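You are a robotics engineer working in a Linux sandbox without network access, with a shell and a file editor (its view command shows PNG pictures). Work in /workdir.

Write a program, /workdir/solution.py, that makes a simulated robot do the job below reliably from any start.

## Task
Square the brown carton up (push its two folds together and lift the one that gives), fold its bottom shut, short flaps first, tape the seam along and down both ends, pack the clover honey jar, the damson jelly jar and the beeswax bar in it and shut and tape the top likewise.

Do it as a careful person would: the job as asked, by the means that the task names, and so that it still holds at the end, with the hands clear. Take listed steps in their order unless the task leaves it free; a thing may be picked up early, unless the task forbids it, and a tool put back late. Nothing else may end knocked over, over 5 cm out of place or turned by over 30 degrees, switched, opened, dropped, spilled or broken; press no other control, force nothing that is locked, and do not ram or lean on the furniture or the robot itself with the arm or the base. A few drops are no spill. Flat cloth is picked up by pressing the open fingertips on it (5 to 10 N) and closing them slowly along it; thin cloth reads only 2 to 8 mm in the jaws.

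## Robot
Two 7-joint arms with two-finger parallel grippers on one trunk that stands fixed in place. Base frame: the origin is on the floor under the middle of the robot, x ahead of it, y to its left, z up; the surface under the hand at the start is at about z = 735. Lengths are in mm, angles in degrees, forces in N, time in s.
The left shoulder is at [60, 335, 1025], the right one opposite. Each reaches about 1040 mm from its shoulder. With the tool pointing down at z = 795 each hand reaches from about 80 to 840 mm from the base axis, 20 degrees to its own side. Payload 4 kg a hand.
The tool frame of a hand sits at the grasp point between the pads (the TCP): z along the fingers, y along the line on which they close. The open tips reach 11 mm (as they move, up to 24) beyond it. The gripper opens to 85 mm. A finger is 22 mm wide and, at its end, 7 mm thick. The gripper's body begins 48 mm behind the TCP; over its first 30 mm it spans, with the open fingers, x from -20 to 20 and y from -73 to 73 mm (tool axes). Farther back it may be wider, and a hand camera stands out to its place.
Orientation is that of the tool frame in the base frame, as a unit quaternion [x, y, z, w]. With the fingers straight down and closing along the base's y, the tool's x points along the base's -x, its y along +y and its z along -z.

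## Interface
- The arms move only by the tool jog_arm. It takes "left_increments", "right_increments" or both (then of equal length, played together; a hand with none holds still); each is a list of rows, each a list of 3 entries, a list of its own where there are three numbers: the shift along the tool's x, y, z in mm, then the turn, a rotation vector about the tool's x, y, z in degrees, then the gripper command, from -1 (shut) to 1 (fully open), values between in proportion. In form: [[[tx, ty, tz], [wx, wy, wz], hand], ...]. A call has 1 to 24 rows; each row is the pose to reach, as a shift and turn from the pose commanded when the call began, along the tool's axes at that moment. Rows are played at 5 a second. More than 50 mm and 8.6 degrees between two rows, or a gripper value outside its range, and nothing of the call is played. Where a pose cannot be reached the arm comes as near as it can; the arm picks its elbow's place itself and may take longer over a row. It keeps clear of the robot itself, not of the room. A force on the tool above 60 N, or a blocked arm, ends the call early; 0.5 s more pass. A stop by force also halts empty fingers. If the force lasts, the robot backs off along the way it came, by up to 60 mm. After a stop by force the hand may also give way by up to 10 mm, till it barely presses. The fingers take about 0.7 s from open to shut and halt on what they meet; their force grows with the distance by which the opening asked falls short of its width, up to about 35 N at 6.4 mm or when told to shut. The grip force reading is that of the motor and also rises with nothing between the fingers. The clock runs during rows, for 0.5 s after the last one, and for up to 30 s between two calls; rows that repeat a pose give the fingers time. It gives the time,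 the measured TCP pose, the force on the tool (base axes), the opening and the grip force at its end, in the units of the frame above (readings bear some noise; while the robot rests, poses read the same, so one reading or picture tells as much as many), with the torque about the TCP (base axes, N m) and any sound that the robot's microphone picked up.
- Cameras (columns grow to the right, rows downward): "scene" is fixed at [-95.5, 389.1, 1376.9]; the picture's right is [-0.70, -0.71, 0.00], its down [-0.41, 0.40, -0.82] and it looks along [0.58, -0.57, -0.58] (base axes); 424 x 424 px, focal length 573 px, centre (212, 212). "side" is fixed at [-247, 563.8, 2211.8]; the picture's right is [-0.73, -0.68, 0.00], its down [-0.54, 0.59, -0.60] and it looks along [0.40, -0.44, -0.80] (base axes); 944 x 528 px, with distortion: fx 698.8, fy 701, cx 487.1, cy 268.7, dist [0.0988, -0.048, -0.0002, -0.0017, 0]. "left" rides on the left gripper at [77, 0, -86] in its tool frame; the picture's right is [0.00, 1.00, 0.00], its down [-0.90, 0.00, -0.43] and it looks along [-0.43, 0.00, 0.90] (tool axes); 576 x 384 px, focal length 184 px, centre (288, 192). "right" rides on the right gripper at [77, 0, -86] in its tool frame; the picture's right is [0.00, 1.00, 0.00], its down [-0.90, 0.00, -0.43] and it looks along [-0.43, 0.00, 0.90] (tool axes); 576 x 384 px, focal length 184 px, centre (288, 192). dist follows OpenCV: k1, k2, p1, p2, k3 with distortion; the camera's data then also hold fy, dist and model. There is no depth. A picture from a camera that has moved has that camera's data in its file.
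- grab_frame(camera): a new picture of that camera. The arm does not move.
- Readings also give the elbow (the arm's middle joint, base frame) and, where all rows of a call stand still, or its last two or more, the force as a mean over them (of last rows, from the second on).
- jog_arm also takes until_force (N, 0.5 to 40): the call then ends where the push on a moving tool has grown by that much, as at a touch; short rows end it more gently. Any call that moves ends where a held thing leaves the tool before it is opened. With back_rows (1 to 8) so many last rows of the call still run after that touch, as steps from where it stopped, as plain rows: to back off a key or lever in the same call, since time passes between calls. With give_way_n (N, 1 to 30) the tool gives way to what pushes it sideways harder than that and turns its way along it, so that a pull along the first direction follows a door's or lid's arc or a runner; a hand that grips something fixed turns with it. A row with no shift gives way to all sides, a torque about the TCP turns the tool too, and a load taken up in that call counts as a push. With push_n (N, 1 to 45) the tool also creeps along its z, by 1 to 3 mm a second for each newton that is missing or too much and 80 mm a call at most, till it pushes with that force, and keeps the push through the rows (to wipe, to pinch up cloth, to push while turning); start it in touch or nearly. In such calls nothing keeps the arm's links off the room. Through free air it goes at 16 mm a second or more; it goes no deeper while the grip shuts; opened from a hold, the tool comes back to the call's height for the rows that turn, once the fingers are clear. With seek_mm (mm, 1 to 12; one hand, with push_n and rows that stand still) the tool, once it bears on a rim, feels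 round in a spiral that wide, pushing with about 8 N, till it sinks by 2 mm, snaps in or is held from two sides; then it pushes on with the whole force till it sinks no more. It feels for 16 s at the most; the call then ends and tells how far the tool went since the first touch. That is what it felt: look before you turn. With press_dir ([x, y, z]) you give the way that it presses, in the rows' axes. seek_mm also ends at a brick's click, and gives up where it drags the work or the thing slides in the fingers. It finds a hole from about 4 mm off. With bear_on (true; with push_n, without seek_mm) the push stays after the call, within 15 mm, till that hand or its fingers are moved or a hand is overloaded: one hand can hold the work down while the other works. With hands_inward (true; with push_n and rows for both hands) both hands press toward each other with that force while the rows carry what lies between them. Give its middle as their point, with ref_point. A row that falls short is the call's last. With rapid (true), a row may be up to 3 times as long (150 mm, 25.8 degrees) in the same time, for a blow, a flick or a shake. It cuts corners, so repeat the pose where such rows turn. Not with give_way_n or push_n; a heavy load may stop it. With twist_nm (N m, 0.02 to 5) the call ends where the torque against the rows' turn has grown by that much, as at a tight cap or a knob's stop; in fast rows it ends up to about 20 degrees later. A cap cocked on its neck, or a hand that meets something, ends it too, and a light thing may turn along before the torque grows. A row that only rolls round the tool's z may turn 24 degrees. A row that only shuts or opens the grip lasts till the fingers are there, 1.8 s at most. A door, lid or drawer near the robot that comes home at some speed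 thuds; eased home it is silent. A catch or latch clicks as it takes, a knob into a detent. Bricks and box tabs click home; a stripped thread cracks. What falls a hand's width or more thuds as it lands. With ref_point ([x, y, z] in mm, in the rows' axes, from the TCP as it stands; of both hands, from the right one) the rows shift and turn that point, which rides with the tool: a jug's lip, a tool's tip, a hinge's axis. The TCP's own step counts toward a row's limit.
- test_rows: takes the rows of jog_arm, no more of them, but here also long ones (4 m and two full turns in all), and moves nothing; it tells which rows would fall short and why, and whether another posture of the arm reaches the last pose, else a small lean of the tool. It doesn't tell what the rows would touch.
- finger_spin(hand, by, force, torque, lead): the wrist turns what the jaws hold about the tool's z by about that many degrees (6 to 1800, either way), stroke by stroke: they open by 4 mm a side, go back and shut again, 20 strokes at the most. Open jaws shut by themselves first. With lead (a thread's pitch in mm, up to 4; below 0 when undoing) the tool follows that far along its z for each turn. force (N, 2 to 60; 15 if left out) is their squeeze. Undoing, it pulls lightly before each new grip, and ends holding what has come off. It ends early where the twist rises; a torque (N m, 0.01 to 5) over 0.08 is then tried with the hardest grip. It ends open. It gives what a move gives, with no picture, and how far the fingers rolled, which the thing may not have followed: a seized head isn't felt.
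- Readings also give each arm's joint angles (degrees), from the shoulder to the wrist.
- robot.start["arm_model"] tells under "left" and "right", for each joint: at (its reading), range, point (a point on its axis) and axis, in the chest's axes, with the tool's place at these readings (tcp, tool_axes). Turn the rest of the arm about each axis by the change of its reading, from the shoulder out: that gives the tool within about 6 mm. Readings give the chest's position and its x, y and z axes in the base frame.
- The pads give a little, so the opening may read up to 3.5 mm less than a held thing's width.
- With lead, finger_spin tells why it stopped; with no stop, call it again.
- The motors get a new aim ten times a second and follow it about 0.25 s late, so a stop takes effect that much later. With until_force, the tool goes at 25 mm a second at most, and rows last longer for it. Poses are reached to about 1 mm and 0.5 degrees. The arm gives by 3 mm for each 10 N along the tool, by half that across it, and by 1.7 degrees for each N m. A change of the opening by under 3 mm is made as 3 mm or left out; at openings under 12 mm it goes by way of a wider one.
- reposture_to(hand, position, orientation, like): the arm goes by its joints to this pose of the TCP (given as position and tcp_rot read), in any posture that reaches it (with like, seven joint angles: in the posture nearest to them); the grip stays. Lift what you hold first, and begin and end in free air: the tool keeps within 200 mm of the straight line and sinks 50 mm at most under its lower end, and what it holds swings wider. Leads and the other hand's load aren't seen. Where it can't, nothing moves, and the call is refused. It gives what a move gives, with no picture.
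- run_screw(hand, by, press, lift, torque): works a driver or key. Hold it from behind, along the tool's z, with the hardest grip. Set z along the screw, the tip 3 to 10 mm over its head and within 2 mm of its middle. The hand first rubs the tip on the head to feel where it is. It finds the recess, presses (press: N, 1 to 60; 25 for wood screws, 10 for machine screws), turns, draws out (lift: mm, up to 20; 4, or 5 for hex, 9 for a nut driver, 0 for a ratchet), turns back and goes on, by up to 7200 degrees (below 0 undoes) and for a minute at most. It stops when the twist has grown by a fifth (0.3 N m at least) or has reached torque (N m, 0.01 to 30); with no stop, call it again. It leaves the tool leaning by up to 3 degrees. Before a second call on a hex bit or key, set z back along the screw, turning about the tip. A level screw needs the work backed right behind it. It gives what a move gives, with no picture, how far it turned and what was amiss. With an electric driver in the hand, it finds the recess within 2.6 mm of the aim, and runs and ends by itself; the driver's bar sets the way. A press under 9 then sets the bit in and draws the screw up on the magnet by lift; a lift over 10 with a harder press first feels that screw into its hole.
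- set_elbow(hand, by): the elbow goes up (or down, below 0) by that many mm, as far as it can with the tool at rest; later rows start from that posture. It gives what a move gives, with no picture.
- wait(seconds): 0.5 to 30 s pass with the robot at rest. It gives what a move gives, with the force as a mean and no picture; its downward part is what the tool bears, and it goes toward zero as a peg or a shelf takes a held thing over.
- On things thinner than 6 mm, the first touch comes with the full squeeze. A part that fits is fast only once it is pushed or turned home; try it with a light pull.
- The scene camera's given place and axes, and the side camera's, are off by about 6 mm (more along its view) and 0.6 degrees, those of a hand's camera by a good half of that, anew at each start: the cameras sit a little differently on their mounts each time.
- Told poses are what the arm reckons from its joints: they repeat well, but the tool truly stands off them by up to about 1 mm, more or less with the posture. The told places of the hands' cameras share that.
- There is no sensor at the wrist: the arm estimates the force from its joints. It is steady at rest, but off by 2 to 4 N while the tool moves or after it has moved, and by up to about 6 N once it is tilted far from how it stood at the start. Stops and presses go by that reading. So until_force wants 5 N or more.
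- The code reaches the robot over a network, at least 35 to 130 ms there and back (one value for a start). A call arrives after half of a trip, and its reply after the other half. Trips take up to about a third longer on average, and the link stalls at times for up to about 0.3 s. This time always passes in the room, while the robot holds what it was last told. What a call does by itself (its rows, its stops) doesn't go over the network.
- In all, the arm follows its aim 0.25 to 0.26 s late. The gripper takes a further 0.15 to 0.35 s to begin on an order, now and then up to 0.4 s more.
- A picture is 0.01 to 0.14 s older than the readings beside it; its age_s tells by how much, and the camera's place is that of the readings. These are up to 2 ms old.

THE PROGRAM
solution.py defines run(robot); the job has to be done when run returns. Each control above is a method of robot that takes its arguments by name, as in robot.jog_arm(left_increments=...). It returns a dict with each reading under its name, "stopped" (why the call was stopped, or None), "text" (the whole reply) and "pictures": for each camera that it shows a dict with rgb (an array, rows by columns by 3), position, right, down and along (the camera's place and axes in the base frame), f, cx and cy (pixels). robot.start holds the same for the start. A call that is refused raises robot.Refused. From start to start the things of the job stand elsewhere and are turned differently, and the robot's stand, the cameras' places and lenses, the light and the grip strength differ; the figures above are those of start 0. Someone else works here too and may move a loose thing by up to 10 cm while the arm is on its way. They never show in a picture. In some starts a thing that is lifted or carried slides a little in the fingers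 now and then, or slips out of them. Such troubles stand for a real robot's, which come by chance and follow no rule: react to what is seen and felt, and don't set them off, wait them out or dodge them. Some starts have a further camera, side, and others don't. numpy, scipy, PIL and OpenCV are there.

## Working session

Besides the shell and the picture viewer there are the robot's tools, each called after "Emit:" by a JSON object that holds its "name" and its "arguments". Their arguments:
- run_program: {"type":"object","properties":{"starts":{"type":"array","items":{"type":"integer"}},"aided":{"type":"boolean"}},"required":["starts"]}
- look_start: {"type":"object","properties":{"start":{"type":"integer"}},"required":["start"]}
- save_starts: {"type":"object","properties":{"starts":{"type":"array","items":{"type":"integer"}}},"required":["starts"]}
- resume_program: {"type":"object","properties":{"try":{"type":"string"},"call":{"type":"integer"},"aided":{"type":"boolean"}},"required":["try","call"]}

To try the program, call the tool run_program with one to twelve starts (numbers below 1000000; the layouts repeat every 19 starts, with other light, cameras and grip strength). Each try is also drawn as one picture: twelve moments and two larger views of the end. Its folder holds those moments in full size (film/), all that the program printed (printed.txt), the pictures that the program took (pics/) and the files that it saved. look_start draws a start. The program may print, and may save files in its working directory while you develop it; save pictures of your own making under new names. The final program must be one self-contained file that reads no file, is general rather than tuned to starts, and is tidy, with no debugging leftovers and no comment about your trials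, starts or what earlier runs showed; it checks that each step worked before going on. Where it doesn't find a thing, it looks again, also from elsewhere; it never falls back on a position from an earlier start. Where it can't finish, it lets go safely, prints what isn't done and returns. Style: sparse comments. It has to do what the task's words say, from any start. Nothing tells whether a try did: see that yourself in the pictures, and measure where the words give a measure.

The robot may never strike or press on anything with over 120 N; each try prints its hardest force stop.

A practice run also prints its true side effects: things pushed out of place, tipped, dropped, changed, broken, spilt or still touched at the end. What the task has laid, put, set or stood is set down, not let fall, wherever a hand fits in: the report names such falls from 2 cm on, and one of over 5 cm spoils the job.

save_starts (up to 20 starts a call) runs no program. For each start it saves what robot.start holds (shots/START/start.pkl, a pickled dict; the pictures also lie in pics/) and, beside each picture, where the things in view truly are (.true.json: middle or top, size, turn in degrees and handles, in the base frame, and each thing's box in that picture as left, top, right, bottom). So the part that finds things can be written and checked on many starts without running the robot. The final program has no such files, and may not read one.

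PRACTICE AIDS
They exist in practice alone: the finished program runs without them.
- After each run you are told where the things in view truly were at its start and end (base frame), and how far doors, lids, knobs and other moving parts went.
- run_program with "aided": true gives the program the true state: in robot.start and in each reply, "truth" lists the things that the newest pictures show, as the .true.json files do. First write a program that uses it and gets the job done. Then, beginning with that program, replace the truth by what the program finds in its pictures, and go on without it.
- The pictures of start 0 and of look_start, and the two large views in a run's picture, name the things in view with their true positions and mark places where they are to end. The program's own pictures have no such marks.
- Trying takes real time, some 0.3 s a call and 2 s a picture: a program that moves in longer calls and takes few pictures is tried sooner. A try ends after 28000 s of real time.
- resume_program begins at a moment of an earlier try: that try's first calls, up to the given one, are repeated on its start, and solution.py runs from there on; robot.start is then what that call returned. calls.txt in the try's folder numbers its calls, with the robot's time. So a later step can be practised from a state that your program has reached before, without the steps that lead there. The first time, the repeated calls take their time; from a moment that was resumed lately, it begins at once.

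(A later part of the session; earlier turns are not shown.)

```bash
cd /workdir/dev; cat see.py
```

```text
# The carton, measured from the middle of its walls.
HALF_LENGTH, HALF_WIDTH, CARD = 110., 75., 3.5
SHORT_HINGE, LONG_HINGE, SHORT_FLAP, LONG_FLAP = 47., 50.5, 76., 77.
END, FLANK, RIM = HALF_LENGTH + CARD, HALF_WIDTH + CARD, LONG_HINGE + LONG_FLAP
LID = LONG_HINGE + CARD / 2
ON_FLAPS, ON_SIDE, UPRIGHT = TABLE + 126.5, TABLE + FLANK, TABLE + 52.5
FLAT_END, SLOT = HALF_LENGTH + HALF_WIDTH, HALF_LENGTH - HALF_WIDTH

# The tape gun: x from handle to roller, y toward the roll.
ROLL, ROLL_RADIUS = (36.1, 9.6), 54.4
ROLLER, ROLLER_RADIUS = (141., -51.3), 13.
TAIL = 56.

CLOVER, DAMSON, BAR = 'clover honey jar', 'damson jelly jar', 'beeswax bar'
FLAT, CARTON, GUN = 'flat carton', 'carton', 'tape gun'
GOODS = (CLOVER, DAMSON, BAR)
WARMTH, REDNESS, YELLOWNESS = np.array([(1, 0, -1), (1, 0, 0), (.5, .5, -1)], np.float32)


def rectangle(x0, x1, y0, y1):
    return np.array([(x0, y0), (x1, y0), (x1, y1), (x0, y1)], float)


def circle(x, y, radius):
    return np.array([(x + radius * cos(a), y + radius * sin(a)) for a in range(0, 360, 15)])


def prism(polygon, *heights):
    return np.vstack([np.column_stack([polygon, np.full(len(polygon), z)]) for z in heights])


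class Shape:
    """Convex parts, each an outline with a top and perhaps a foot, and the colour in which their edges show."""
    folds, give = (0.,), .01

    def __init__(self, colour, period, *parts, skews=(0.,)):
        self.colour, self.period, self.skews = colour, period, skews
        self.outlines = [part[0] for part in parts]
        self.top = parts[0][1]
        self.parts = [prism(*part) for part in parts]
        self.radius = max(np.linalg.norm(outline, axis=1).max() for outline in self.outlines)

    def at(self, frame):
        return [frame.place(part) for part in self.parts]

    def border(self, frame, step=8.):
        """Points along the outline of the top, and the inward normals there."""
        points, inward = [], []
        for outline in self.outlines:
            corners = frame.place(prism(outline, self.top))
            for a, b in zip(corners, np.roll(corners, -1, axis=0)):
                shares = np.linspace(0, 1, 2 * math.ceil(norm(b - a) / step) + 1)[1::2]
                points += [a + k * (b - a) for k in shares]
                inward += [unit((a[1] - b[1], b[0] - a[0]))] * len(shares)
        return np.array(points), np.array(inward)


class Folded(Shape):
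    """The carton with its upper short flaps folded in, and the long ones at the frame's angles."""
    folds, give = range(36, 91, 6), 2.

    def __init__(self, height):
        super().__init__(WARMTH, 180, (rectangle(-FLANK, FLANK, -END, END), height + LID))
        self.hinge = height + LONG_HINGE
        self.parts = [np.vstack([prism(rectangle(-FLANK, FLANK, -HALF_LENGTH, HALF_LENGTH), self.hinge + 1),
                                 prism(rectangle(-HALF_WIDTH, HALF_WIDTH, -END, END), height + SHORT_HINGE, TABLE + 2)])]

    def at(self, frame):
        flaps = [[(side * (HALF_WIDTH + CARD * cos(a) - r * sin(a)), y, self.hinge + CARD * sin(a) + r * cos(a))
                  for r in (12, LONG_FLAP) for y in (-108, 108)] for side, a in zip((-1, 1), frame.folds)]
        return [frame.place(part) for part in self.parts + flaps]


def jar(foot):
    return Shape(REDNESS, 1, (circle(0, 0, 26.9), foot + 67))


def bar(foot):
    return Shape(YELLOWNESS, 180, (rectangle(-42.5, 42.5, -21.2, 21.2), foot + 25, foot + 1))


def carton(top, near=-FLANK, far=FLANK, **options):
    return Shape(WARMTH, 180, (rectangle(near, far, -END, END), top, TABLE + 2), **options)


SHEET = Shape(WARMTH, 180, (rectangle(-127, 127, -FLAT_END, FLAT_END), TABLE + 11))
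SHAPES = {
    FLAT: Shape(WARMTH, 360, (rectangle(-127.7, 127.7, -183, SLOT), TABLE + 14, TABLE + 11),
                (rectangle(-126.1, 126.1, SLOT, 183.4), TABLE + 9, TABLE + 3),
                (rectangle(-50, 50, -184.3, 187.1), TABLE + 9, TABLE + 3)),
    GUN: Shape(WARMTH, 360, (circle(*ROLL, ROLL_RADIUS), TABLE + 56, TABLE + 5),
               (rectangle(-152.8, -23.6, -28.1, -6.5), TABLE + 43.5, TABLE + 15.4)),
    BAR: bar(TABLE), CLOVER: jar(TABLE), DAMSON: jar(TABLE)}
TUBE = carton(ON_FLAPS + RIM - 2, skews=(0., -12., -24., -36., -48., 12.))
ON_ITS_SIDE, OPEN_BOX = carton(ON_SIDE + FLANK, -RIM, LID + 2), carton(UPRIGHT + RIM - 2)
BOTTOM_UP, SHUT_BOX = Folded(ON_FLAPS), Folded(UPRIGHT)


Edges = namedtuple('Edges', 'weights normals pixels seen whole')


class View:
    """A hand camera's picture; mount is how far that camera sits off its told place (mm and degrees)."""
    FINGERS = np.array([(0, 384), (60, 290), (150, 250), (198, 216), (232, 216), (226, 262), (212, 300), (236, 318)])

    def __init__(self, picture, mount, gap=85.):
        self.rgb = np.asarray(picture['rgb'], np.float32)
        self.place = np.array(picture['position'], float)
        self.axes = np.array([picture[k] for k in ('right', 'down', 'along')], float)
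        self.f, self.centre = picture['f'], np.array([picture['cx'], picture['cy']]) - .5
        self.mount = mount
        self.clear = np.zeros(self.rgb.shape[:2], np.float32)
        self.clear[3:-3, 3:-3] = 1
        half = self.FINGERS if gap > 78 else self.FINGERS[:4]
        hand = np.vstack([half, (half * (-1, 1) + (2 * self.centre[0], 0))[::-1]])
        cv2.fillPoly(self.clear, [hand.astype(np.int32)], 0)

    def project(self, points):
        p = (points - self.place) @ self.axes.T - self.mount[:3]
        p = p + np.cross(p, np.radians(self.mount[3:]))
        return self.centre + self.f * p[..., :2] / np.maximum(p[..., 2:], 1.)

    @staticmethod
    def sample(image, pixels):
        flat = pixels.astype(np.float32).reshape(len(pixels), -1, 2)
        return cv2.remap(image, flat, None, cv2.INTER_LINEAR).reshape(pixels.shape[:-1] + image.shape[2:])

    def colours(self, points):
        pixels = self.project(points)
        return self.sample(self.rgb, pixels)[self.sample(self.clear, pixels) > .99]

    def table(self):
        """Which pixels have the table's blue."""
        red, green, blue = cv2.split(cv2.GaussianBlur(self.rgb, (0, 0), .8))
        tint = (blue - red) / (blue + red + 20)
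        usual = np.median(tint[(tint > .07) & (self.clear > 0)])
        return ((tint > .55 * usual) & (blue > green) & (green > red)).astype(np.float32) * self.clear

    def plain(self):
        """Which pixels are neither hidden nor washed out."""
        return (self.rgb.min(axis=2) < 200) * self.clear

    def silhouette(self, parts):
        """Points on the outline of convex parts, as weights on their corners, with outward normals."""
        corners = self.project(np.vstack(parts)).astype(np.float32)
        first = np.cumsum([0] + [len(part) for part in parts])
        hulls = [a + cv2.convexHull(corners[a:b], returnPoints=False)[:, 0] for a, b in zip(first, first[1:])]
        weights, normals = [], []
        for hull in hulls:
            for i, j in zip(hull, np.roll(hull, -1)):
                edge = corners[j] - corners[i]
                count = min(60, round(norm(edge) / 3))
                for k in (np.arange(count) + .5) / max(count, 1):
                    pixel = (corners[i] + k * edge).tolist()
                    if all(other is hull or cv2.pointPolygonTest(corners[other], pixel, True) < -1.5 for other in hulls):
                        weights.append(np.bincount([i, j], [1 - k, k], len(corners)))
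                        normals.append(unit((edge[1], -edge[0])))
        return np.reshape(weights, (-1, len(corners))), np.reshape(normals, (-1, 2))

    def edges(self, parts, colour, reach):
        """Looks across the outline for the place where the colour ends."""
        weights, normals = self.silhouette(parts)
        pixels = self.project(weights @ np.vstack(parts))
        seen = self.sample(self.clear, pixels) > .99 if len(pixels) else np.zeros(0, bool)
        weights, normals, pixels = weights[seen], normals[seen], pixels[seen]
        if not seen.any():
            return Edges(weights, normals, pixels, 0, len(seen))
        steps = np.arange(-reach - 1, reach + 1.1, .25)
        image = cv2.GaussianBlur(self.rgb @ colour, (0, 0), .7)
        profile = self.sample(image, pixels[:, None] + steps[:, None] * normals[:, None])
        fall, steps = profile[:, :-6] - profile[:, 6:], steps[3:-3]
        best = np.argmax(fall * np.exp(-(steps / (2 * reach)) ** 2), axis=1)
        strength = fall[np.arange(len(fall)), best]
        share = np.maximum(fall - .6 * strength[:, None], 0) * (abs(steps - steps[best][:, None]) < 1.6) + 1e-9
        found = (strength > 7) & (best > 0) & (best < len(steps) - 1)
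        pixels = pixels + normals * (share @ steps / share.sum(axis=1))[:, None]
        return Edges(weights[found], normals[found], pixels[found], seen.sum(), len(seen))


def fit(views, things, reaches=(5, 3, 2), mounts=()):
    """Fits things, each a shape and its rough frame, to the edges in the views; also the mounts, if given.

    Each frame that is returned tells which share of its outline was seen, and which share of that fits.
    """
    prior = np.concatenate([(f.x, f.y, f.yaw, f.skew, *f.folds) for _, f in things] + [np.zeros(6 * len(mounts))])
    spread = np.concatenate([(30, 30, 10, 15 if len(shape.skews) > 1 else shape.give, 10, 10)
                             for shape, _ in things] + [(2, 2, 8, .25, .25, .25)] * len(mounts))
    split = 6 * len(things)
    numbers = np.concatenate([prior[:split], *mounts])

    def unpack(numbers):
        for mount, values in zip(mounts, numbers[split:].reshape(-1, 6)):
            mount[:] = values
        return [Frame(*values) for values in numbers[:split].reshape(-1, 6)]

    def misses(numbers):
        corners = [np.vstack(shape.at(frame)) for (shape, _), frame in zip(things, unpack(numbers))]
        return [np.concatenate([((view.project(edge.weights @ points) - edge.pixels) * edge.normals).sum(axis=1)
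                                for view, edge in zip(views, row)]) for points, row in zip(corners, edges)]

    def errors(numbers):
        off, soft = np.concatenate(misses(numbers)), .2 * reach
        return np.r_[np.sign(off) * np.sqrt(np.log1p((off / soft) ** 2)) * soft, (numbers - prior) / spread * .6]
    for reach in reaches:
        edges = [[view.edges(shape.at(frame), shape.colour, reach) for view in views]
                 for (shape, _), frame in zip(things, unpack(numbers))]
        numbers = least_squares(errors, numbers, x_scale=spread, max_nfev=10).x
    frames = unpack(numbers)
    for frame, off, row in zip(frames, misses(numbers), edges):
        seen = sum(edge.seen for edge in row)
        frame.seen = seen / max(1, sum(edge.whole for edge in row))
        frame.fits = (abs(off) < 1.5).sum() / max(1, seen)
    return frames


def search(views, shape, near, reach, yaws=None, count=1, cell=3.):
    """The likeliest places of a shape within reach of a frame, each with a score of up to 1."""
    margin = int(shape.radius * (1.25 if len(shape.skews) > 1 else 1) / cell) + 2
    span = int(reach / cell) + margin
    xs, ys = (middle + cell * np.arange(-span, span + 1) for middle in (near.x, near.y))
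    grid = np.stack(np.broadcast_arrays(xs[:, None], ys, shape.top), axis=-1)
    slope, votes = np.zeros((2, len(xs), len(ys)), np.float32), .3
    for view in views:
        pixels = view.project(grid)
        clear = cv2.erode(view.sample(view.clear, pixels), np.ones((5, 5))) > .99
        steep = np.array(np.gradient(cv2.GaussianBlur(view.sample(view.rgb @ shape.colour, pixels), (0, 0), 1.2)))
        slope += steep / np.maximum(np.hypot(*steep), 6) * clear
        votes = votes + clear
    slope /= np.float32(votes)
    if yaws is None:
        yaws = np.arange(-shape.period / 2, shape.period / 2, math.degrees(2 * cell / shape.radius))
    poses = [Frame(0, 0, yaw, skew) for yaw in yaws for skew in shape.skews]
    rows, columns = len(xs) - 2 * margin, len(ys) - 2 * margin
    best, which = np.full((rows, columns), -1.), np.zeros((rows, columns), int)
    for k, pose in enumerate(poses):
        points, inward = shape.border(pose, 3 * cell)
        score = sum(a * slope[0, i:i + rows, j:j + columns] + b * slope[1, i:i + rows, j:j + columns] for (i, j), (a, b)
                    in zip(np.int32(np.rint(points[:, :2] / cell)) + margin, np.float32(inward))) / len(points)
        which[score > best] = k
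        best = np.maximum(best, score)
    places = []
    for _ in range(count):
        i, j = np.unravel_index(best.argmax(), best.shape)
        places.append(Frame(xs[i + margin], ys[j + margin], poses[which[i, j]].yaw, poses[which[i, j]].skew))
        places[-1].score = best[i, j]
        cv2.circle(best, (int(j), int(i)), int(40 / cell), -1, -1)
    return places


def colour_at(views, points):
    """The mean colour that the views show at some points."""
    samples = np.vstack([view.colours(points) for view in views])
    return samples.mean(axis=0) if len(samples) > 2 else np.full(3, np.nan)


def patch(frame, xs, ys, zs):
    return frame.place(np.stack(np.meshgrid(xs, ys, zs), axis=-1).reshape(-1, 3))


def slot_to_left(views, sheet):
    """Turns the flat carton's frame so that the slot between its flaps lies at positive y."""
    across = np.r_[-115:-60:6, 65:120:6]

    def darkest(side):
        levels = [colour_at([view], patch(sheet, across, y, TABLE + 12)).sum() for view in views
                  for y in side * SLOT + np.arange(-14, 15, 2)]
        levels = np.reshape(levels, (len(views), -1))
        return sum(np.median(row) - row.min() for row in levels if not np.isnan(row).any())
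    return sheet if darkest(1) >= darkest(-1) else sheet.turned(-180 * np.sign(sheet.yaw or 1))


def tape_share(views, box, places):
    """At which share of some places (y, z) round the carton's middle the views show tape."""
    def tint(view, xs, y, z):
        red, _, blue = colour_at([view], patch(box, xs, y, z))
        return (red - blue) / (red + blue + 20)

    def shows(view, y, z):
        card = tint(view, np.r_[-54:-35:3, 36:55:3], y, z)
        return all(tint(view, side * np.arange(7, 16, 2), y, z) > card + .04 for side in (-1, 1))
    return np.mean([any(shows(view, y, z) for view in views) for y, z in places])


def looks_like(name, views, frame, top):
    """Tells things with like outlines apart by the colour of their tops."""
    middle = Frame(*frame(*ROLL)[:2]) if name == GUN else frame
    red, green, blue = colour_at(views, patch(middle, *[np.linspace(-16, 16, 17)] * 2, top))
    if name == BAR:
        return green - blue > 1.4 * (red - green) + 6
    if name == GUN:
        return red > green + 50
    if name == DAMSON:
        return red > green + 1 and red + blue > 2 * green + 7
    return name != CLOVER or red - 1 <= green < blue + 10


def find(views, name, shape, near, reach, yaws=None):
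    """Where the views show a thing within reach of a frame, or None."""
    large = shape.radius > 100
    outline = SHEET if name == FLAT else shape
    for place in search(views, outline, near, reach, yaws, *((2, 4.) if large else (4, 3.))):
        if place.score > (.25 if large else .5):
            place = slot_to_left(views, place) if name == FLAT else place
            place = max((Frame(place.x, place.y, place.yaw, place.skew, fold, fold) for fold in shape.folds),
                        key=lambda f: sum(len(view.edges(shape.at(f), shape.colour, 4).pixels) for view in views))
            frame, = fit(views, [(shape, place)], (7, 4, 2) if large else (4, 2))
            if frame.fits > .5 and looks_like(name, views, frame, shape.top):
                return frame
    return None
```

```bash
cd /workdir/dev; cat plan.py
```

```text
FOOTPRINTS = {
    FLAT: [(rectangle(-128, 128, -186, 188), 13)],
    GUN: [(np.vstack([circle(*ROLL, ROLL_RADIUS), circle(*ROLLER, 16), [(-46, -30), (-46, 28)]]), 60),
          (rectangle(-153, -23, -29, -6), 45)],
    BAR: [(rectangle(-43, 43, -21, 21), 25)],
    CLOVER: [(circle(0, 0, 27), 67)], DAMSON: [(circle(0, 0, 27), 67)]}
WIDTH = {CLOVER: 54., DAMSON: 54., BAR: 42., GUN: 22.}
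# Where each thing goes along the carton, how the hand leans to fit in there, and how high it grips.
SLOTS = {CLOVER: (75., -20., 52.), DAMSON: (-75., 40., 52.), BAR: (0., 15., 28.)}
GUN_GRIP, GUN_LEAN, GUN_HEIGHT = (-44., -17.3), 45., TABLE + 29


def footprint(name, frame):
    """Points round a thing, at the height of its top."""
    points = []
    for outline, height in FOOTPRINTS[name]:
        hull = cv2.convexHull(np.float32(outline))[:, 0]
        for a, b in zip(hull, np.roll(hull, -1, axis=0)):
            points.append(prism(np.linspace(a, b, math.ceil(norm(b - a) / 8), endpoint=False), TABLE + height))
    return frame.place(np.vstack(points))


def hand_balls(pose):
    """The hand and wrist as balls: x, y, z and radius."""
    half = pose.gap / 2
    balls = [(0, 0, z, 45) for z in (-90, -130, -180, -240, -300)] + [(-42, 0, -102, 22)]
    for side in (-1, 1):
        balls += [(0, side * (half + 1), 2, 11), (0, side * (half + 7), -18, 13), (0, side * (42 + half / 4), -45, 21),
                  (0, side * 45, -72, 21), (80, side * 18, -99, 24)]
    balls = np.array(balls, float)
    return np.column_stack([pose.p + balls[:, :3] @ pose.R.T, balls[:, 3]])


def load_balls(name, frame, lift=0.):
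    return np.column_stack([prism(footprint(name, frame)[:, :2], TABLE + lift), np.zeros(len(footprint(name, frame)))])


def clearance(balls, obstacles):
    """The least distance from balls to posts that stand on the table; below them it counts sideways."""
    above = np.maximum(balls[:, 2:3] - obstacles[:, 2], 0)
    return (np.hypot(cdist(balls[:, :2], obstacles[:, :2]), above) - balls[:, 3:]).min()


def gun_grip(gun, lean, z=0., gap=55.):
    return Pose(gun(*GUN_GRIP, GUN_HEIGHT + z), gun.tool(180, lean, 180), gap)


def clasp(h, frame, height, roll=0., squeeze=0., gap=85., lean=58., skew=0.):
    """A hand's fingertips on an end wall, with the carton rolled about its long axis."""
    side = SIDE[h]
    R = rot(Y, roll - 72) @ tool(side * 90, lean, side * 90)
    point = frame(0, side * (END + 11 * abs(R[1, 0]) - squeeze), height - side * skew * sin(roll))
    return tip_at(point, frame.R @ R, gap)


class Bench:
    """The table top as surveyed: its near edge, what stands fixed on it or ends it, and the loose things."""

    def __init__(self, views, things):
        self.things = things
        cell = 5.
        xs, ys = np.arange(110, 900, cell), np.arange(-950, 650, cell)
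        grid = np.stack(np.broadcast_arrays(xs[:, None], ys, TABLE), axis=-1)
        bare, plain = (np.uint8(np.max([view.sample(mask(view), view.project(grid)) for view in views], axis=0) > .6)
                       for mask in (View.table, View.plain))
        covered = np.zeros_like(bare)
        for name, frame in things.items():
            for outline, _ in FOOTPRINTS[name]:
                cells = (frame.place(prism(outline, 0))[:, :2] - (xs[0], ys[0])) / cell
                cv2.fillPoly(covered, [cv2.convexHull(np.int32(np.rint(cells[:, ::-1])))], 1)
        middle = (ys > -700) & (ys < 400) & (covered == 0)
        share = (bare * middle).sum(axis=1) / middle.sum(axis=1)
        self.edge = xs[(share < .55) & (xs < 420)].max(initial=130) + cell
        free = bare | cv2.dilate(covered, np.ones((3, 3)))
        free[xs < self.edge + 15] = free[(xs[:, None] < 500) & (abs(ys + 150) < 600) & (plain == 0)] = 1
        _, labels, stats, _ = cv2.connectedComponentsWithStats(cv2.morphologyEx(1 - free, cv2.MORPH_OPEN, np.ones((3, 3))))
        self.blocked = (labels > 0) & (stats[labels, cv2.CC_STAT_AREA] > 100)
        self.corner, self.cell = np.array([xs[0], ys[0]]), cell
        shell = self.blocked & (cv2.erode(np.uint8(self.blocked), np.ones((3, 3))) == 0)
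        inner = self.blocked & (cv2.erode(np.uint8(self.blocked), np.ones((41, 41))) == 0)
        inner[np.arange(len(xs)) % 4 > 0] = inner[:, np.arange(len(ys)) % 4 > 0] = False
        self.fixed = prism(grid[shell | inner][:, :2], TABLE + 270)
        ahead = self.fixed[(abs(self.fixed[:, 1] + 275) < 205) & (self.fixed[:, 0] > 480), 0]
        self.work = Frame(min(max(445, self.edge + 122), ahead.min(initial=900) - 139), -205, 25)
        self.halfway = Frame(self.work.x, self.work.y - 45, 12)
        self.swept = np.vstack([hand_balls(clasp(LEFT, frame, height, 0, -22)) for frame, height in
                                ((self.work.turned(-25), ON_SIDE - 22), (self.halfway, ON_SIDE), (self.work, ON_FLAPS))])

    def obstacles(self, *but):
        return np.vstack([self.fixed] + [footprint(name, frame) for name, frame in self.things.items() if name not in but])

    def bears(self, frame):
        """Whether a place lies well on the table."""
        i, j = np.int32((frame.origin[:2] - self.corner) / self.cell)
        return frame.x > self.edge + 45 and not self.blocked[i, j]

    def grasp(self, name, frame, leans=()):
        """The best pose to take a jar or the bar in, by default leaning as for packing, and how much room that has."""
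        obstacles, height = self.obstacles(name), TABLE + SLOTS[name][2]
        turns = [t for t in frame.yaw + np.arange(-2, 3) * 180 if -15 <= t <= 310] if name == BAR else range(0, 301, 15)

        def rated(turn, lean):
            pose = Pose(frame(0, 0, height), tool(turn, lean, turn), 85. if name != BAR else 70.)
            room = min(clearance(hand_balls(pose), obstacles), 25) - strain(LEFT, pose) - strain(LEFT, pose.shifted(Z * 200))
            return room - abs(turn - 100) / 50 - abs(lean) / 8, pose, room
        return max((rated(turn, lean) for turn in turns for lean in leans or SLOTS[name][1:2]),
                   key=lambda option: option[0])[1:]

    def in_the_way(self, name, frame, margin=0.):
        points = footprint(name, frame)
        on_work = (points[:, 1] < 60 + margin) & (points[:, 0] < self.work.x + 145 + margin)
        return on_work.any() or clearance(self.swept, points) < 20 + margin

    def aside(self, name, pose):
        """A roomy place left of the work for a thing held in a pose, and how high to carry it there."""
        frame, obstacles = self.things[name], self.obstacles(name)
        others = [other for key, other in self.things.items() if key != name and key in GOODS]

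        def rated(goal):
            room = clearance(np.array([[goal.x, goal.y, TABLE, 0]]), obstacles)
            shortage = max(0, 85 - room) + sum(max(0, 125 - goal.distance(other)) for other in others)
            return 6 * (shortage + strain(LEFT, pose.shifted(goal.origin - frame.origin))) + goal.distance(frame)

        def way_room(goal, lift):
            balls = np.vstack([hand_balls(pose.shifted(Z * lift)), load_balls(name, frame, lift)])
            steps = np.linspace(0, 1, 2 + int(goal.distance(frame) / 12))
            return [clearance(balls + np.r_[(goal.origin - frame.origin) * k, 0], obstacles) for k in steps]
        goals = [Frame(x, y, frame.yaw) for x in range(280, 621, 20) for y in range(115, 400, 20)]
        goals = sorted((goal for goal in goals if self.bears(goal) and not self.in_the_way(name, goal, 10)), key=rated)
        goals = [goal for goal in goals[:60] if self.grasp(name, goal)[1] > 15]
        for lift in (20, 85):
            for goal in goals:
                room = way_room(goal, lift)
                if rated(goal) < rated(goals[0]) + 150 and min(room) > min(6, room[0] - 1):
                    return goal, lift
        raise Trouble(f'no place was found for the {name}')

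    def gun_stand(self):
        """The nearest place where the gun is out of the way and can be taken from behind."""
        gun, obstacles = self.things[GUN], self.obstacles(GUN, FLAT)

        def rated(goal):
            grip = gun_grip(goal, GUN_LEAN)
            room = clearance(np.vstack([load_balls(GUN, goal), hand_balls(grip)]), obstacles)
            shortage = max(0, 20 - room) + strain(RIGHT, grip) + max(0, self.edge + 110 - goal.x)
            return 10 * shortage + goal.distance(gun) + 2 * abs(wrap(goal.yaw - gun.yaw))
        return min((Frame(x, y, yaw) for x in range(440, 541, 20) for y in (-620, -640) for yaw in (5, 15, 25)), key=rated)

    def flat_way(self, flat, goal):
        """Frames along which the flat carton slides to a goal with the most room."""
        obstacles = self.obstacles(FLAT)

        def way(back, moved, turned):
            middle = flat.toward(goal, moved)
            middle = Frame(middle.x - back, middle.y, flat.toward(goal, turned).yaw)
            return [a.toward(b, k) for a, b in ((flat, middle), (middle, goal)) for k in (.25, .5, .75, 1)]

        def rated(option):
            frames = way(*option)
            room = [clearance(load_balls(FLAT, frame), obstacles) - max(0, self.edge + 60 - frame.x) for frame in frames]
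            return sum(min(r, 15) for r in room) + 5 * min(min(room), 8) - option[0] / 10 - 3 * abs(option[1] - option[2])
        return way(*max(((b, m, t) for b in (0, 25, 50, 90) for m in (.1, .5, .9) for t in (.1, .5, .9)), key=rated))
```

```bash
cd /workdir/dev; cat hands.py
```

```text
class Hands(Arms):
    """What the hands do to the carton, given where it is."""

    def drag_flat(self, way):
        """Slides the flat carton along a list of frames under two fingertips."""
        middle = way[len(way) // 2].yaw
        flip = middle - wrap(middle, 180)

        def on(h, frame, z):
            R = tool(np.clip(middle - flip, -10, 25), 12, middle - flip + SIDE[h] * 90)
            return tip_at(frame.turned(-flip)(0, SIDE[h] * 95, z + 11 * abs(R[2, 0]) + 7 * abs(R[2, 1])), R)
        self.both(on, (way[0], SAFE - 20), (way[0], TABLE + 40))
        self.both(on, (way[0], TABLE + 20), step=10)
        self.both(on, (way[0], TABLE + 5), step=3)
        self.dbg('press')
        self.both(on, *[(frame, TABLE + 5) for frame in way[1:]], step=12, turn=4)
        self.both(on, (way[-1], TABLE + 30), step=8)

    def open_tube(self, flat):
        """Pushes the two folds together and swings the right one up until the walls stand square."""
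        def finger(h, y, z, lean=10):
            return tip_at(flat(0, y, z), flat.tool(0, lean, 90 * SIDE[h]))

        def outside(h, z):
            return finger(h, SIDE[h] * (FLAT_END + 17), z)

        def tip(h):
            return flat.local(self.position(h) + self.orientation(h)[:, 2] * tip_length(0))
        self.both(outside, (SAFE - 20,), (TABLE + 45,))
        self.both(outside, (TABLE + 22,), step=10)
        level = {}
        for h, above in ((LEFT, .3), (RIGHT, 7.)):
            if not self.touch(h, -Z * 28, 5) or tip(h)[2] > TABLE + 7:
                raise Trouble('the table was not felt beside the folds')
            level[h] = tip(h)[2] + above
        self.both(lambda h: outside(h, level[h]), ())
        self.go(LEFT, finger(LEFT, FLAT_END + 7, level[LEFT]), step=4)
        if not self.touch(RIGHT, flat.R @ Y * 42, 8):
            raise Trouble('the folds were not felt')
        y = {h: tip(h)[1] for h in HANDS}
        self.dbg(f'folds {y} {level}')

        def stage(h, angle, squeeze, lean):
            if h == LEFT:
                return finger(h, y[h] - squeeze * .8, level[h] + (lean - 10) * .06, lean)
            return finger(h, y[h] + squeeze + 2 * HALF_WIDTH * (cos(2) - cos(angle)),
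                          level[h] + 2 * HALF_WIDTH * (sin(angle) - sin(2)))
        self.both(stage, (2, 9, 10), step=1)
        self.both(stage, (8, 9, 10), step=1)
        self.dbg('a8')
        keys = np.array([(8, 9, 10), (20, 5, 10), (40, 3, 25), (65, 3, 42), (86, 3, 42)], float)
        for a, b in zip(keys, keys[1:]):
            self.both(stage, *np.linspace(a, b, 9)[1:])
        self.dbg('a86', True)
        return Frame(*flat(0, tip(LEFT)[1] - 7 - END)[:2], flat.yaw)

    def clasp_tube(self, tube):
        """Brings the fingertips from the folds onto the end walls, keeping the tube from springing back."""
        high = {LEFT: -22., RIGHT: 42.}
        self.both(lambda h: clasp(h, tube, ON_SIDE + high[h], gap=0), (), step=8, turn=4)
        self.dbg('slid', True)
        self.both(lambda h, k: clasp(h, tube, ON_SIDE + 12 * k + high[h] * (1 - k), gap=85 * k),
                  *[(k,) for k in np.linspace(0, 1, 9)[1:]])
        self.both(clasp, (tube, ON_SIDE + 6), step=3)
        self.dbg('opened', True)

    def roll_over(self, start, low, goal, high, gap=60., lean=52., skew=0.):
        """Turns the clasped carton a quarter about its long axis, near side up, and sets it down."""
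        def hand(h, frame, z, roll, squeeze):
            return clasp(h, frame, z, roll, squeeze, gap, lean, skew)
        self.both(hand, (start, low, 0, 7), step=1.5, letting_go=True)
        self.dbg('squeeze')
        peak = TABLE + 165
        way = []
        for k in np.linspace(0, 1, 21):
            base = low + (high - low) * k + 12
            way.append((start.toward(goal, k), base + (peak - base) * sin(180 * k) ** .6, 90 * k, 7))
        # A fingertip that lifts off stops the call and slackens the clasp: clasp again and go on.
        for again in range(6):
            stopped = self.attempt({h: [hand(h, *row) for row in way] for h in HANDS}, step=12)
            if not stopped:
                break
            self.dbg('rollstop ' + stopped)
            if LOST not in stopped or again == 5:
                raise Trouble(stopped)
            way = way[np.argmin([angle_between(hand(LEFT, *row).R, self.orientation(LEFT)) for row in way]):]
        self.dbg('rolled', True)
        self.both(hand, (goal, high, 90, 6), (goal, high - 5, 90, 2), step=2, letting_go=True)
        self.both(hand, (goal, high - 5, 90, -22), step=4, letting_go=True)

    def reach_ends(self, box, height):
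        self.both(clasp, (box, SAFE - 15, 72, -35, 60, 40), (box, height, 72, -22, 60, 48))

    def leave_ends(self, box, height):
        self.both(clasp, (box, height + 15, 80, -35, 60, 48), (box, SAFE - 15, 72, -45, 60, 40), step=25)

    def turn_over(self, box, low, goal, high):
        """Takes the stiff carton between the hands and turns it a quarter."""
        self.reach_ends(box, low)
        self.both(clasp, *[(box, low, roll, -22, 60, 48) for roll in (48, 24, 0)], step=20)
        self.both(clasp, (box, low, 0, 0, 60, 52), step=5)
        self.roll_over(box, low, goal, high)
        self.leave_ends(goal, high)

    def slide(self, box, goal, height):
        """Slides the stiff carton along the table between the hands."""
        self.reach_ends(box, height)
        self.both(clasp, (box, height, 72, 5, 60, 48), step=4)
        self.both(clasp, *[(box.toward(goal, k), height + 1, 72, 5, 60, 48) for k in (.25, .5, .75, 1)], step=8, turn=3)
        self.both(clasp, (goal, height, 72, -22, 60, 48), step=4, letting_go=True)
        self.leave_ends(goal, height)

    def square(self, tube, goal, bend):
        """Takes both short flaps, works the corners past square so that they stay, and puts the carton at the goal."""
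        def pinch(h, frame, skew, z, gap):
            return Pose(Frame(frame.x, frame.y, frame.yaw)(0, SIDE[h] * HALF_LENGTH, ON_FLAPS + z), frame.tool(180 + skew), gap)
        self.both(pinch, (tube, tube.skew, 190, 48))
        self.both(pinch, (tube, tube.skew, 113, 48), step=20)
        self.grip({h: 0. for h in HANDS})
        self.dbg('pinched', True)
        if not all(1 < self.gap(h) < 8 for h in HANDS):
            self.grip({h: 48. for h in HANDS})
            raise Trouble('a short flap was missed')
        self.both(pinch, (goal, 0, 113, 0), (goal, bend, 113, 0), step=10, turn=4)
        self.wait(15)
        self.both(pinch, (goal, 0, 113, 0), turn=4)
        self.grip({h: 48. for h in HANDS})
        self.both(pinch, (goal, 0, 190, 48), step=20)

    @staticmethod
    def on_short_flap(h, box, height, angle, radius, x=0., reach=11.):
        inward = radius * sin(angle) - reach * np.clip((90 - angle) / 15, -1, 1)
        return box(x, SIDE[h] * (HALF_LENGTH - inward), height + SHORT_HINGE + radius * cos(angle) + 2)

    def fold_long_flaps(self, hands, box, height, y):
        """Folds the near flap with the left hand, the far one with the right, and keeps them pressed."""
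        def tip(h, inward, z):
            point = box(-SIDE[h] * (HALF_WIDTH - inward), y, height + LONG_HINGE + z)
            return tip_at(point, box.tool(90 - SIDE[h] * 90, 45, SIDE[h] * 90))
        self.move({h: [tip(h, 25, 110), tip(h, -30, 110), tip(h, -30, 74)] for h in hands})
        arc = [(a, np.interp(a, (0, 25, 55), (70, 58, 48))) for a in np.linspace(0, 102, 18)]
        self.move({h: [tip(h, r * sin(a) - 14 * cos(a), r * cos(a) + 7 * sin(a)) for a, r in arc] for h in hands}, step=10)

    def leave_long_flaps(self, box):
        self.wait(15)
        self.both(lambda h, out, up: self.aim[h].shifted(box.R @ (-SIDE[h] * out, 0, up)),
                  (8, 35), (25, 75), (28, 135), step=20)

    def fold_bottom(self, box):
        """Bends the short flaps far enough in to stay level, then folds the long flaps over them."""
        def tip(h, angle):
            point = self.on_short_flap(h, box, ON_FLAPS, angle, 56)
            return tip_at(point, box.tool(90, np.interp(angle, (105, 150), (22, 10)), SIDE[h] * 90))
        self.both(lambda h: tip(h, -20).shifted(Z * 70), ())
        self.both(tip, *[(a,) for a in np.linspace(-20, 150, 22)], step=12)
        self.dbg('deep', True)
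        self.wait(10)
        self.both(lambda h: self.aim[h].shifted(Z * 175), (), step=15)
        self.dbg('short', True)
        self.fold_long_flaps(HANDS, box, ON_FLAPS, 0)
        self.dbg('long', True)
        self.leave_long_flaps(box)

    def fold_top(self, box):
        """One open hand keeps both short flaps down on the jars until the first long flap lies over them."""
        def tip(h, angle):
            if h == RIGHT:
                point = self.on_short_flap(h, box, UPRIGHT, angle, np.interp(angle, (50, 98), (58, 45)), 40, 9)
                return tip_at(point, box.tool(180, 40, -90))
            point = self.on_short_flap(h, box, UPRIGHT, angle, np.interp(angle, (50, 98), (58, 68)), -33, 1)
            R = box.tool(0, np.interp(angle, (50, 95), (20, 0)), 90)
            return tip_at(point - 42.5 * R[:, 1], R, 85.)
        self.both(lambda h: tip(h, -22).shifted(Z * 70), ())
        self.both(tip, *[(a,) for a in np.linspace(-22, 98, 18)], step=12)
        self.shift(RIGHT, Z * 100, step=15)
        self.go(LEFT, tip_at(box(-33, 0, TABLE + 71), box.tool(0), 85.), step=4)
        self.dbg('short', True)
        self.fold_long_flaps([RIGHT], box, UPRIGHT, -45)
        self.dbg('far', True)
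        self.shift(LEFT, Z * 125, step=15)
        self.fold_long_flaps([LEFT], box, UPRIGHT, -15)
        self.dbg('long', True)
        self.leave_long_flaps(box)

    def tape(self, box, height, gun_axes, roller_place, firmer):
        """Rolls one strip up the right end, along the seam and down the left end, and cuts it.

        The left hand keeps the long flaps down meanwhile. The gun's axes and roller are given in the right tool's frame.
        """
        top = height + LID

        def gun(y, z, pitch):
            R = box.R @ rot(X, pitch) @ np.column_stack([-Z, -Y, -X]) @ gun_axes.T
            return Pose(box(0, y, top + z) - R @ roller_place, R, 0.)

        def straddle(z, gap=60.):
            return tip_at(box(0, 78, top + 7 + z), box.tool(90, 40, 90), gap)

        def aside(z):
            return tip_at(box(58, 15, top + 6 + z), box.tool(45, 35, 45))

        def roller():
            return box.local(self.position(RIGHT) + self.orientation(RIGHT) @ roller_place) - Z * top

        def lag(y, z):
            return roller()[1:] - (y, z)

        def press(y, z, pitch, outward, wanted, free):
            """Presses the roller on the card until the arm gives by so much more than in free air; returns that aim."""
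            aim = np.array([y, z], float)
            for _ in range(5):
                self.go(RIGHT, gun(*aim, pitch), step=3, turn=3)
                missing = wanted + firmer - (lag(*aim) - free) @ outward
                show(f'missing {missing:.1f} free {free} aim {aim}')
                if abs(missing) < 1:
                    return aim
                aim -= np.multiply(outward, np.clip(1.1 * missing, -5, 4))
            raise Trouble('the card was not felt with the roller')

        def show(tag, picture=False):
            self.dbg(f'{tag} roller {roller()}', picture, [RIGHT])

        def roll_up():
            self.go(RIGHT, gun(-190, 60, 25), step=25, turn=6)
            self.go(RIGHT, gun(-150, 0, 33), gun(-136, -TAIL - 8, 33), step=15)
            self.go(RIGHT, gun(-134, -TAIL, 33), step=3)
            free = lag(-134, -TAIL)
            wall, _ = press(-touching, -TAIL, 33, (-1, 0), 6.5, free)
            self.go(RIGHT, gun(wall, -12, 33), step=5)
            show('upA')
            self.go(RIGHT, gun(wall, 14, 33), gun(-112, 15, 20), gun(-108, 11, 12), step=3, turn=3)
            return press(-100, 7.5, 6, (0, 1), 5., free)[1]

        def roll_along(level):
            self.go(RIGHT, gun(-70, level, -3), gun(-25, level, -6), step=7, turn=3)
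            show('half', True)
            self.go(LEFT, straddle(-4, 68), straddle(40, 68), step=6, letting_go=True)
            self.go(LEFT, aside(40).shifted(box.R @ (20, 60, 0)), aside(20))
            self.go(LEFT, aside(-10), step=4)
            self.go(RIGHT, gun(40, level, -12), step=7, turn=3)
            show('mid')
            # Left to itself, the elbow would now swing back over the shoulder toward the trunk.
            self.lower_elbow(RIGHT, 1315)
            show('elbow')
            self.go(RIGHT, gun(105, level, -20), step=7, turn=3)
            show('endtop')
            self.go(RIGHT, gun(120, level + 1, -20), gun(127, level, -22), gun(131, 6, -28), step=3, turn=3)

        def roll_down():
            self.go(RIGHT, gun(131, 5, -52), gun(131, 2, -52), gun(131, -1, -52), turn=4)
            wall, _ = press(touching, -7, -52, (1, 0), 6., lag(131, -1))
            self.go(RIGHT, gun(wall, -TAIL, -52), step=5)
            show('wallB', True)
            heard = len(self.sounds)
            for pitch in (-40, -34, -28, -22):
                if 'snap' not in self.sounds[heard:]:
                    self.go(RIGHT, gun(wall, -TAIL, pitch), turn=2)
                    show(f'cut{pitch}')
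            self.go(RIGHT, gun(160, -TAIL, -35), gun(170, 40, -25), step=12)

        def withdraw():
            _, y, z = roller()
            if z < 30:
                self.shift(RIGHT, box.R @ (0, 35 * np.sign(y) * (abs(y) > END), 0), step=12)
                self.shift(RIGHT, Z * (80 - z), step=12)
            self.shift(LEFT, Z * 70, step=15, letting_go=True)
            self.go(LEFT, Pose(box(60, 250, top + 220), box.tool(90, 20, 90)))
            if y > 60:
                show('up')
                self.lower_elbow(RIGHT, 1360)
                show('elbow')
            self.go(RIGHT, gun(np.clip(y, -190, 100), 80, 0), gun(-190, 80, 10), step=25, turn=6)
            show('back')
        touching = END + ROLLER_RADIUS - 7
        self.rise(top + 200, [RIGHT], step=25)
        self.go(LEFT, straddle(110), straddle(60))
        self.go(LEFT, straddle(0), step=8)
        self.go(LEFT, straddle(-9), step=3)
        self.dbg('straddle', True, [LEFT])
        try:
            roll_along(roll_up())
            roll_down()
        finally:
            withdraw()
```

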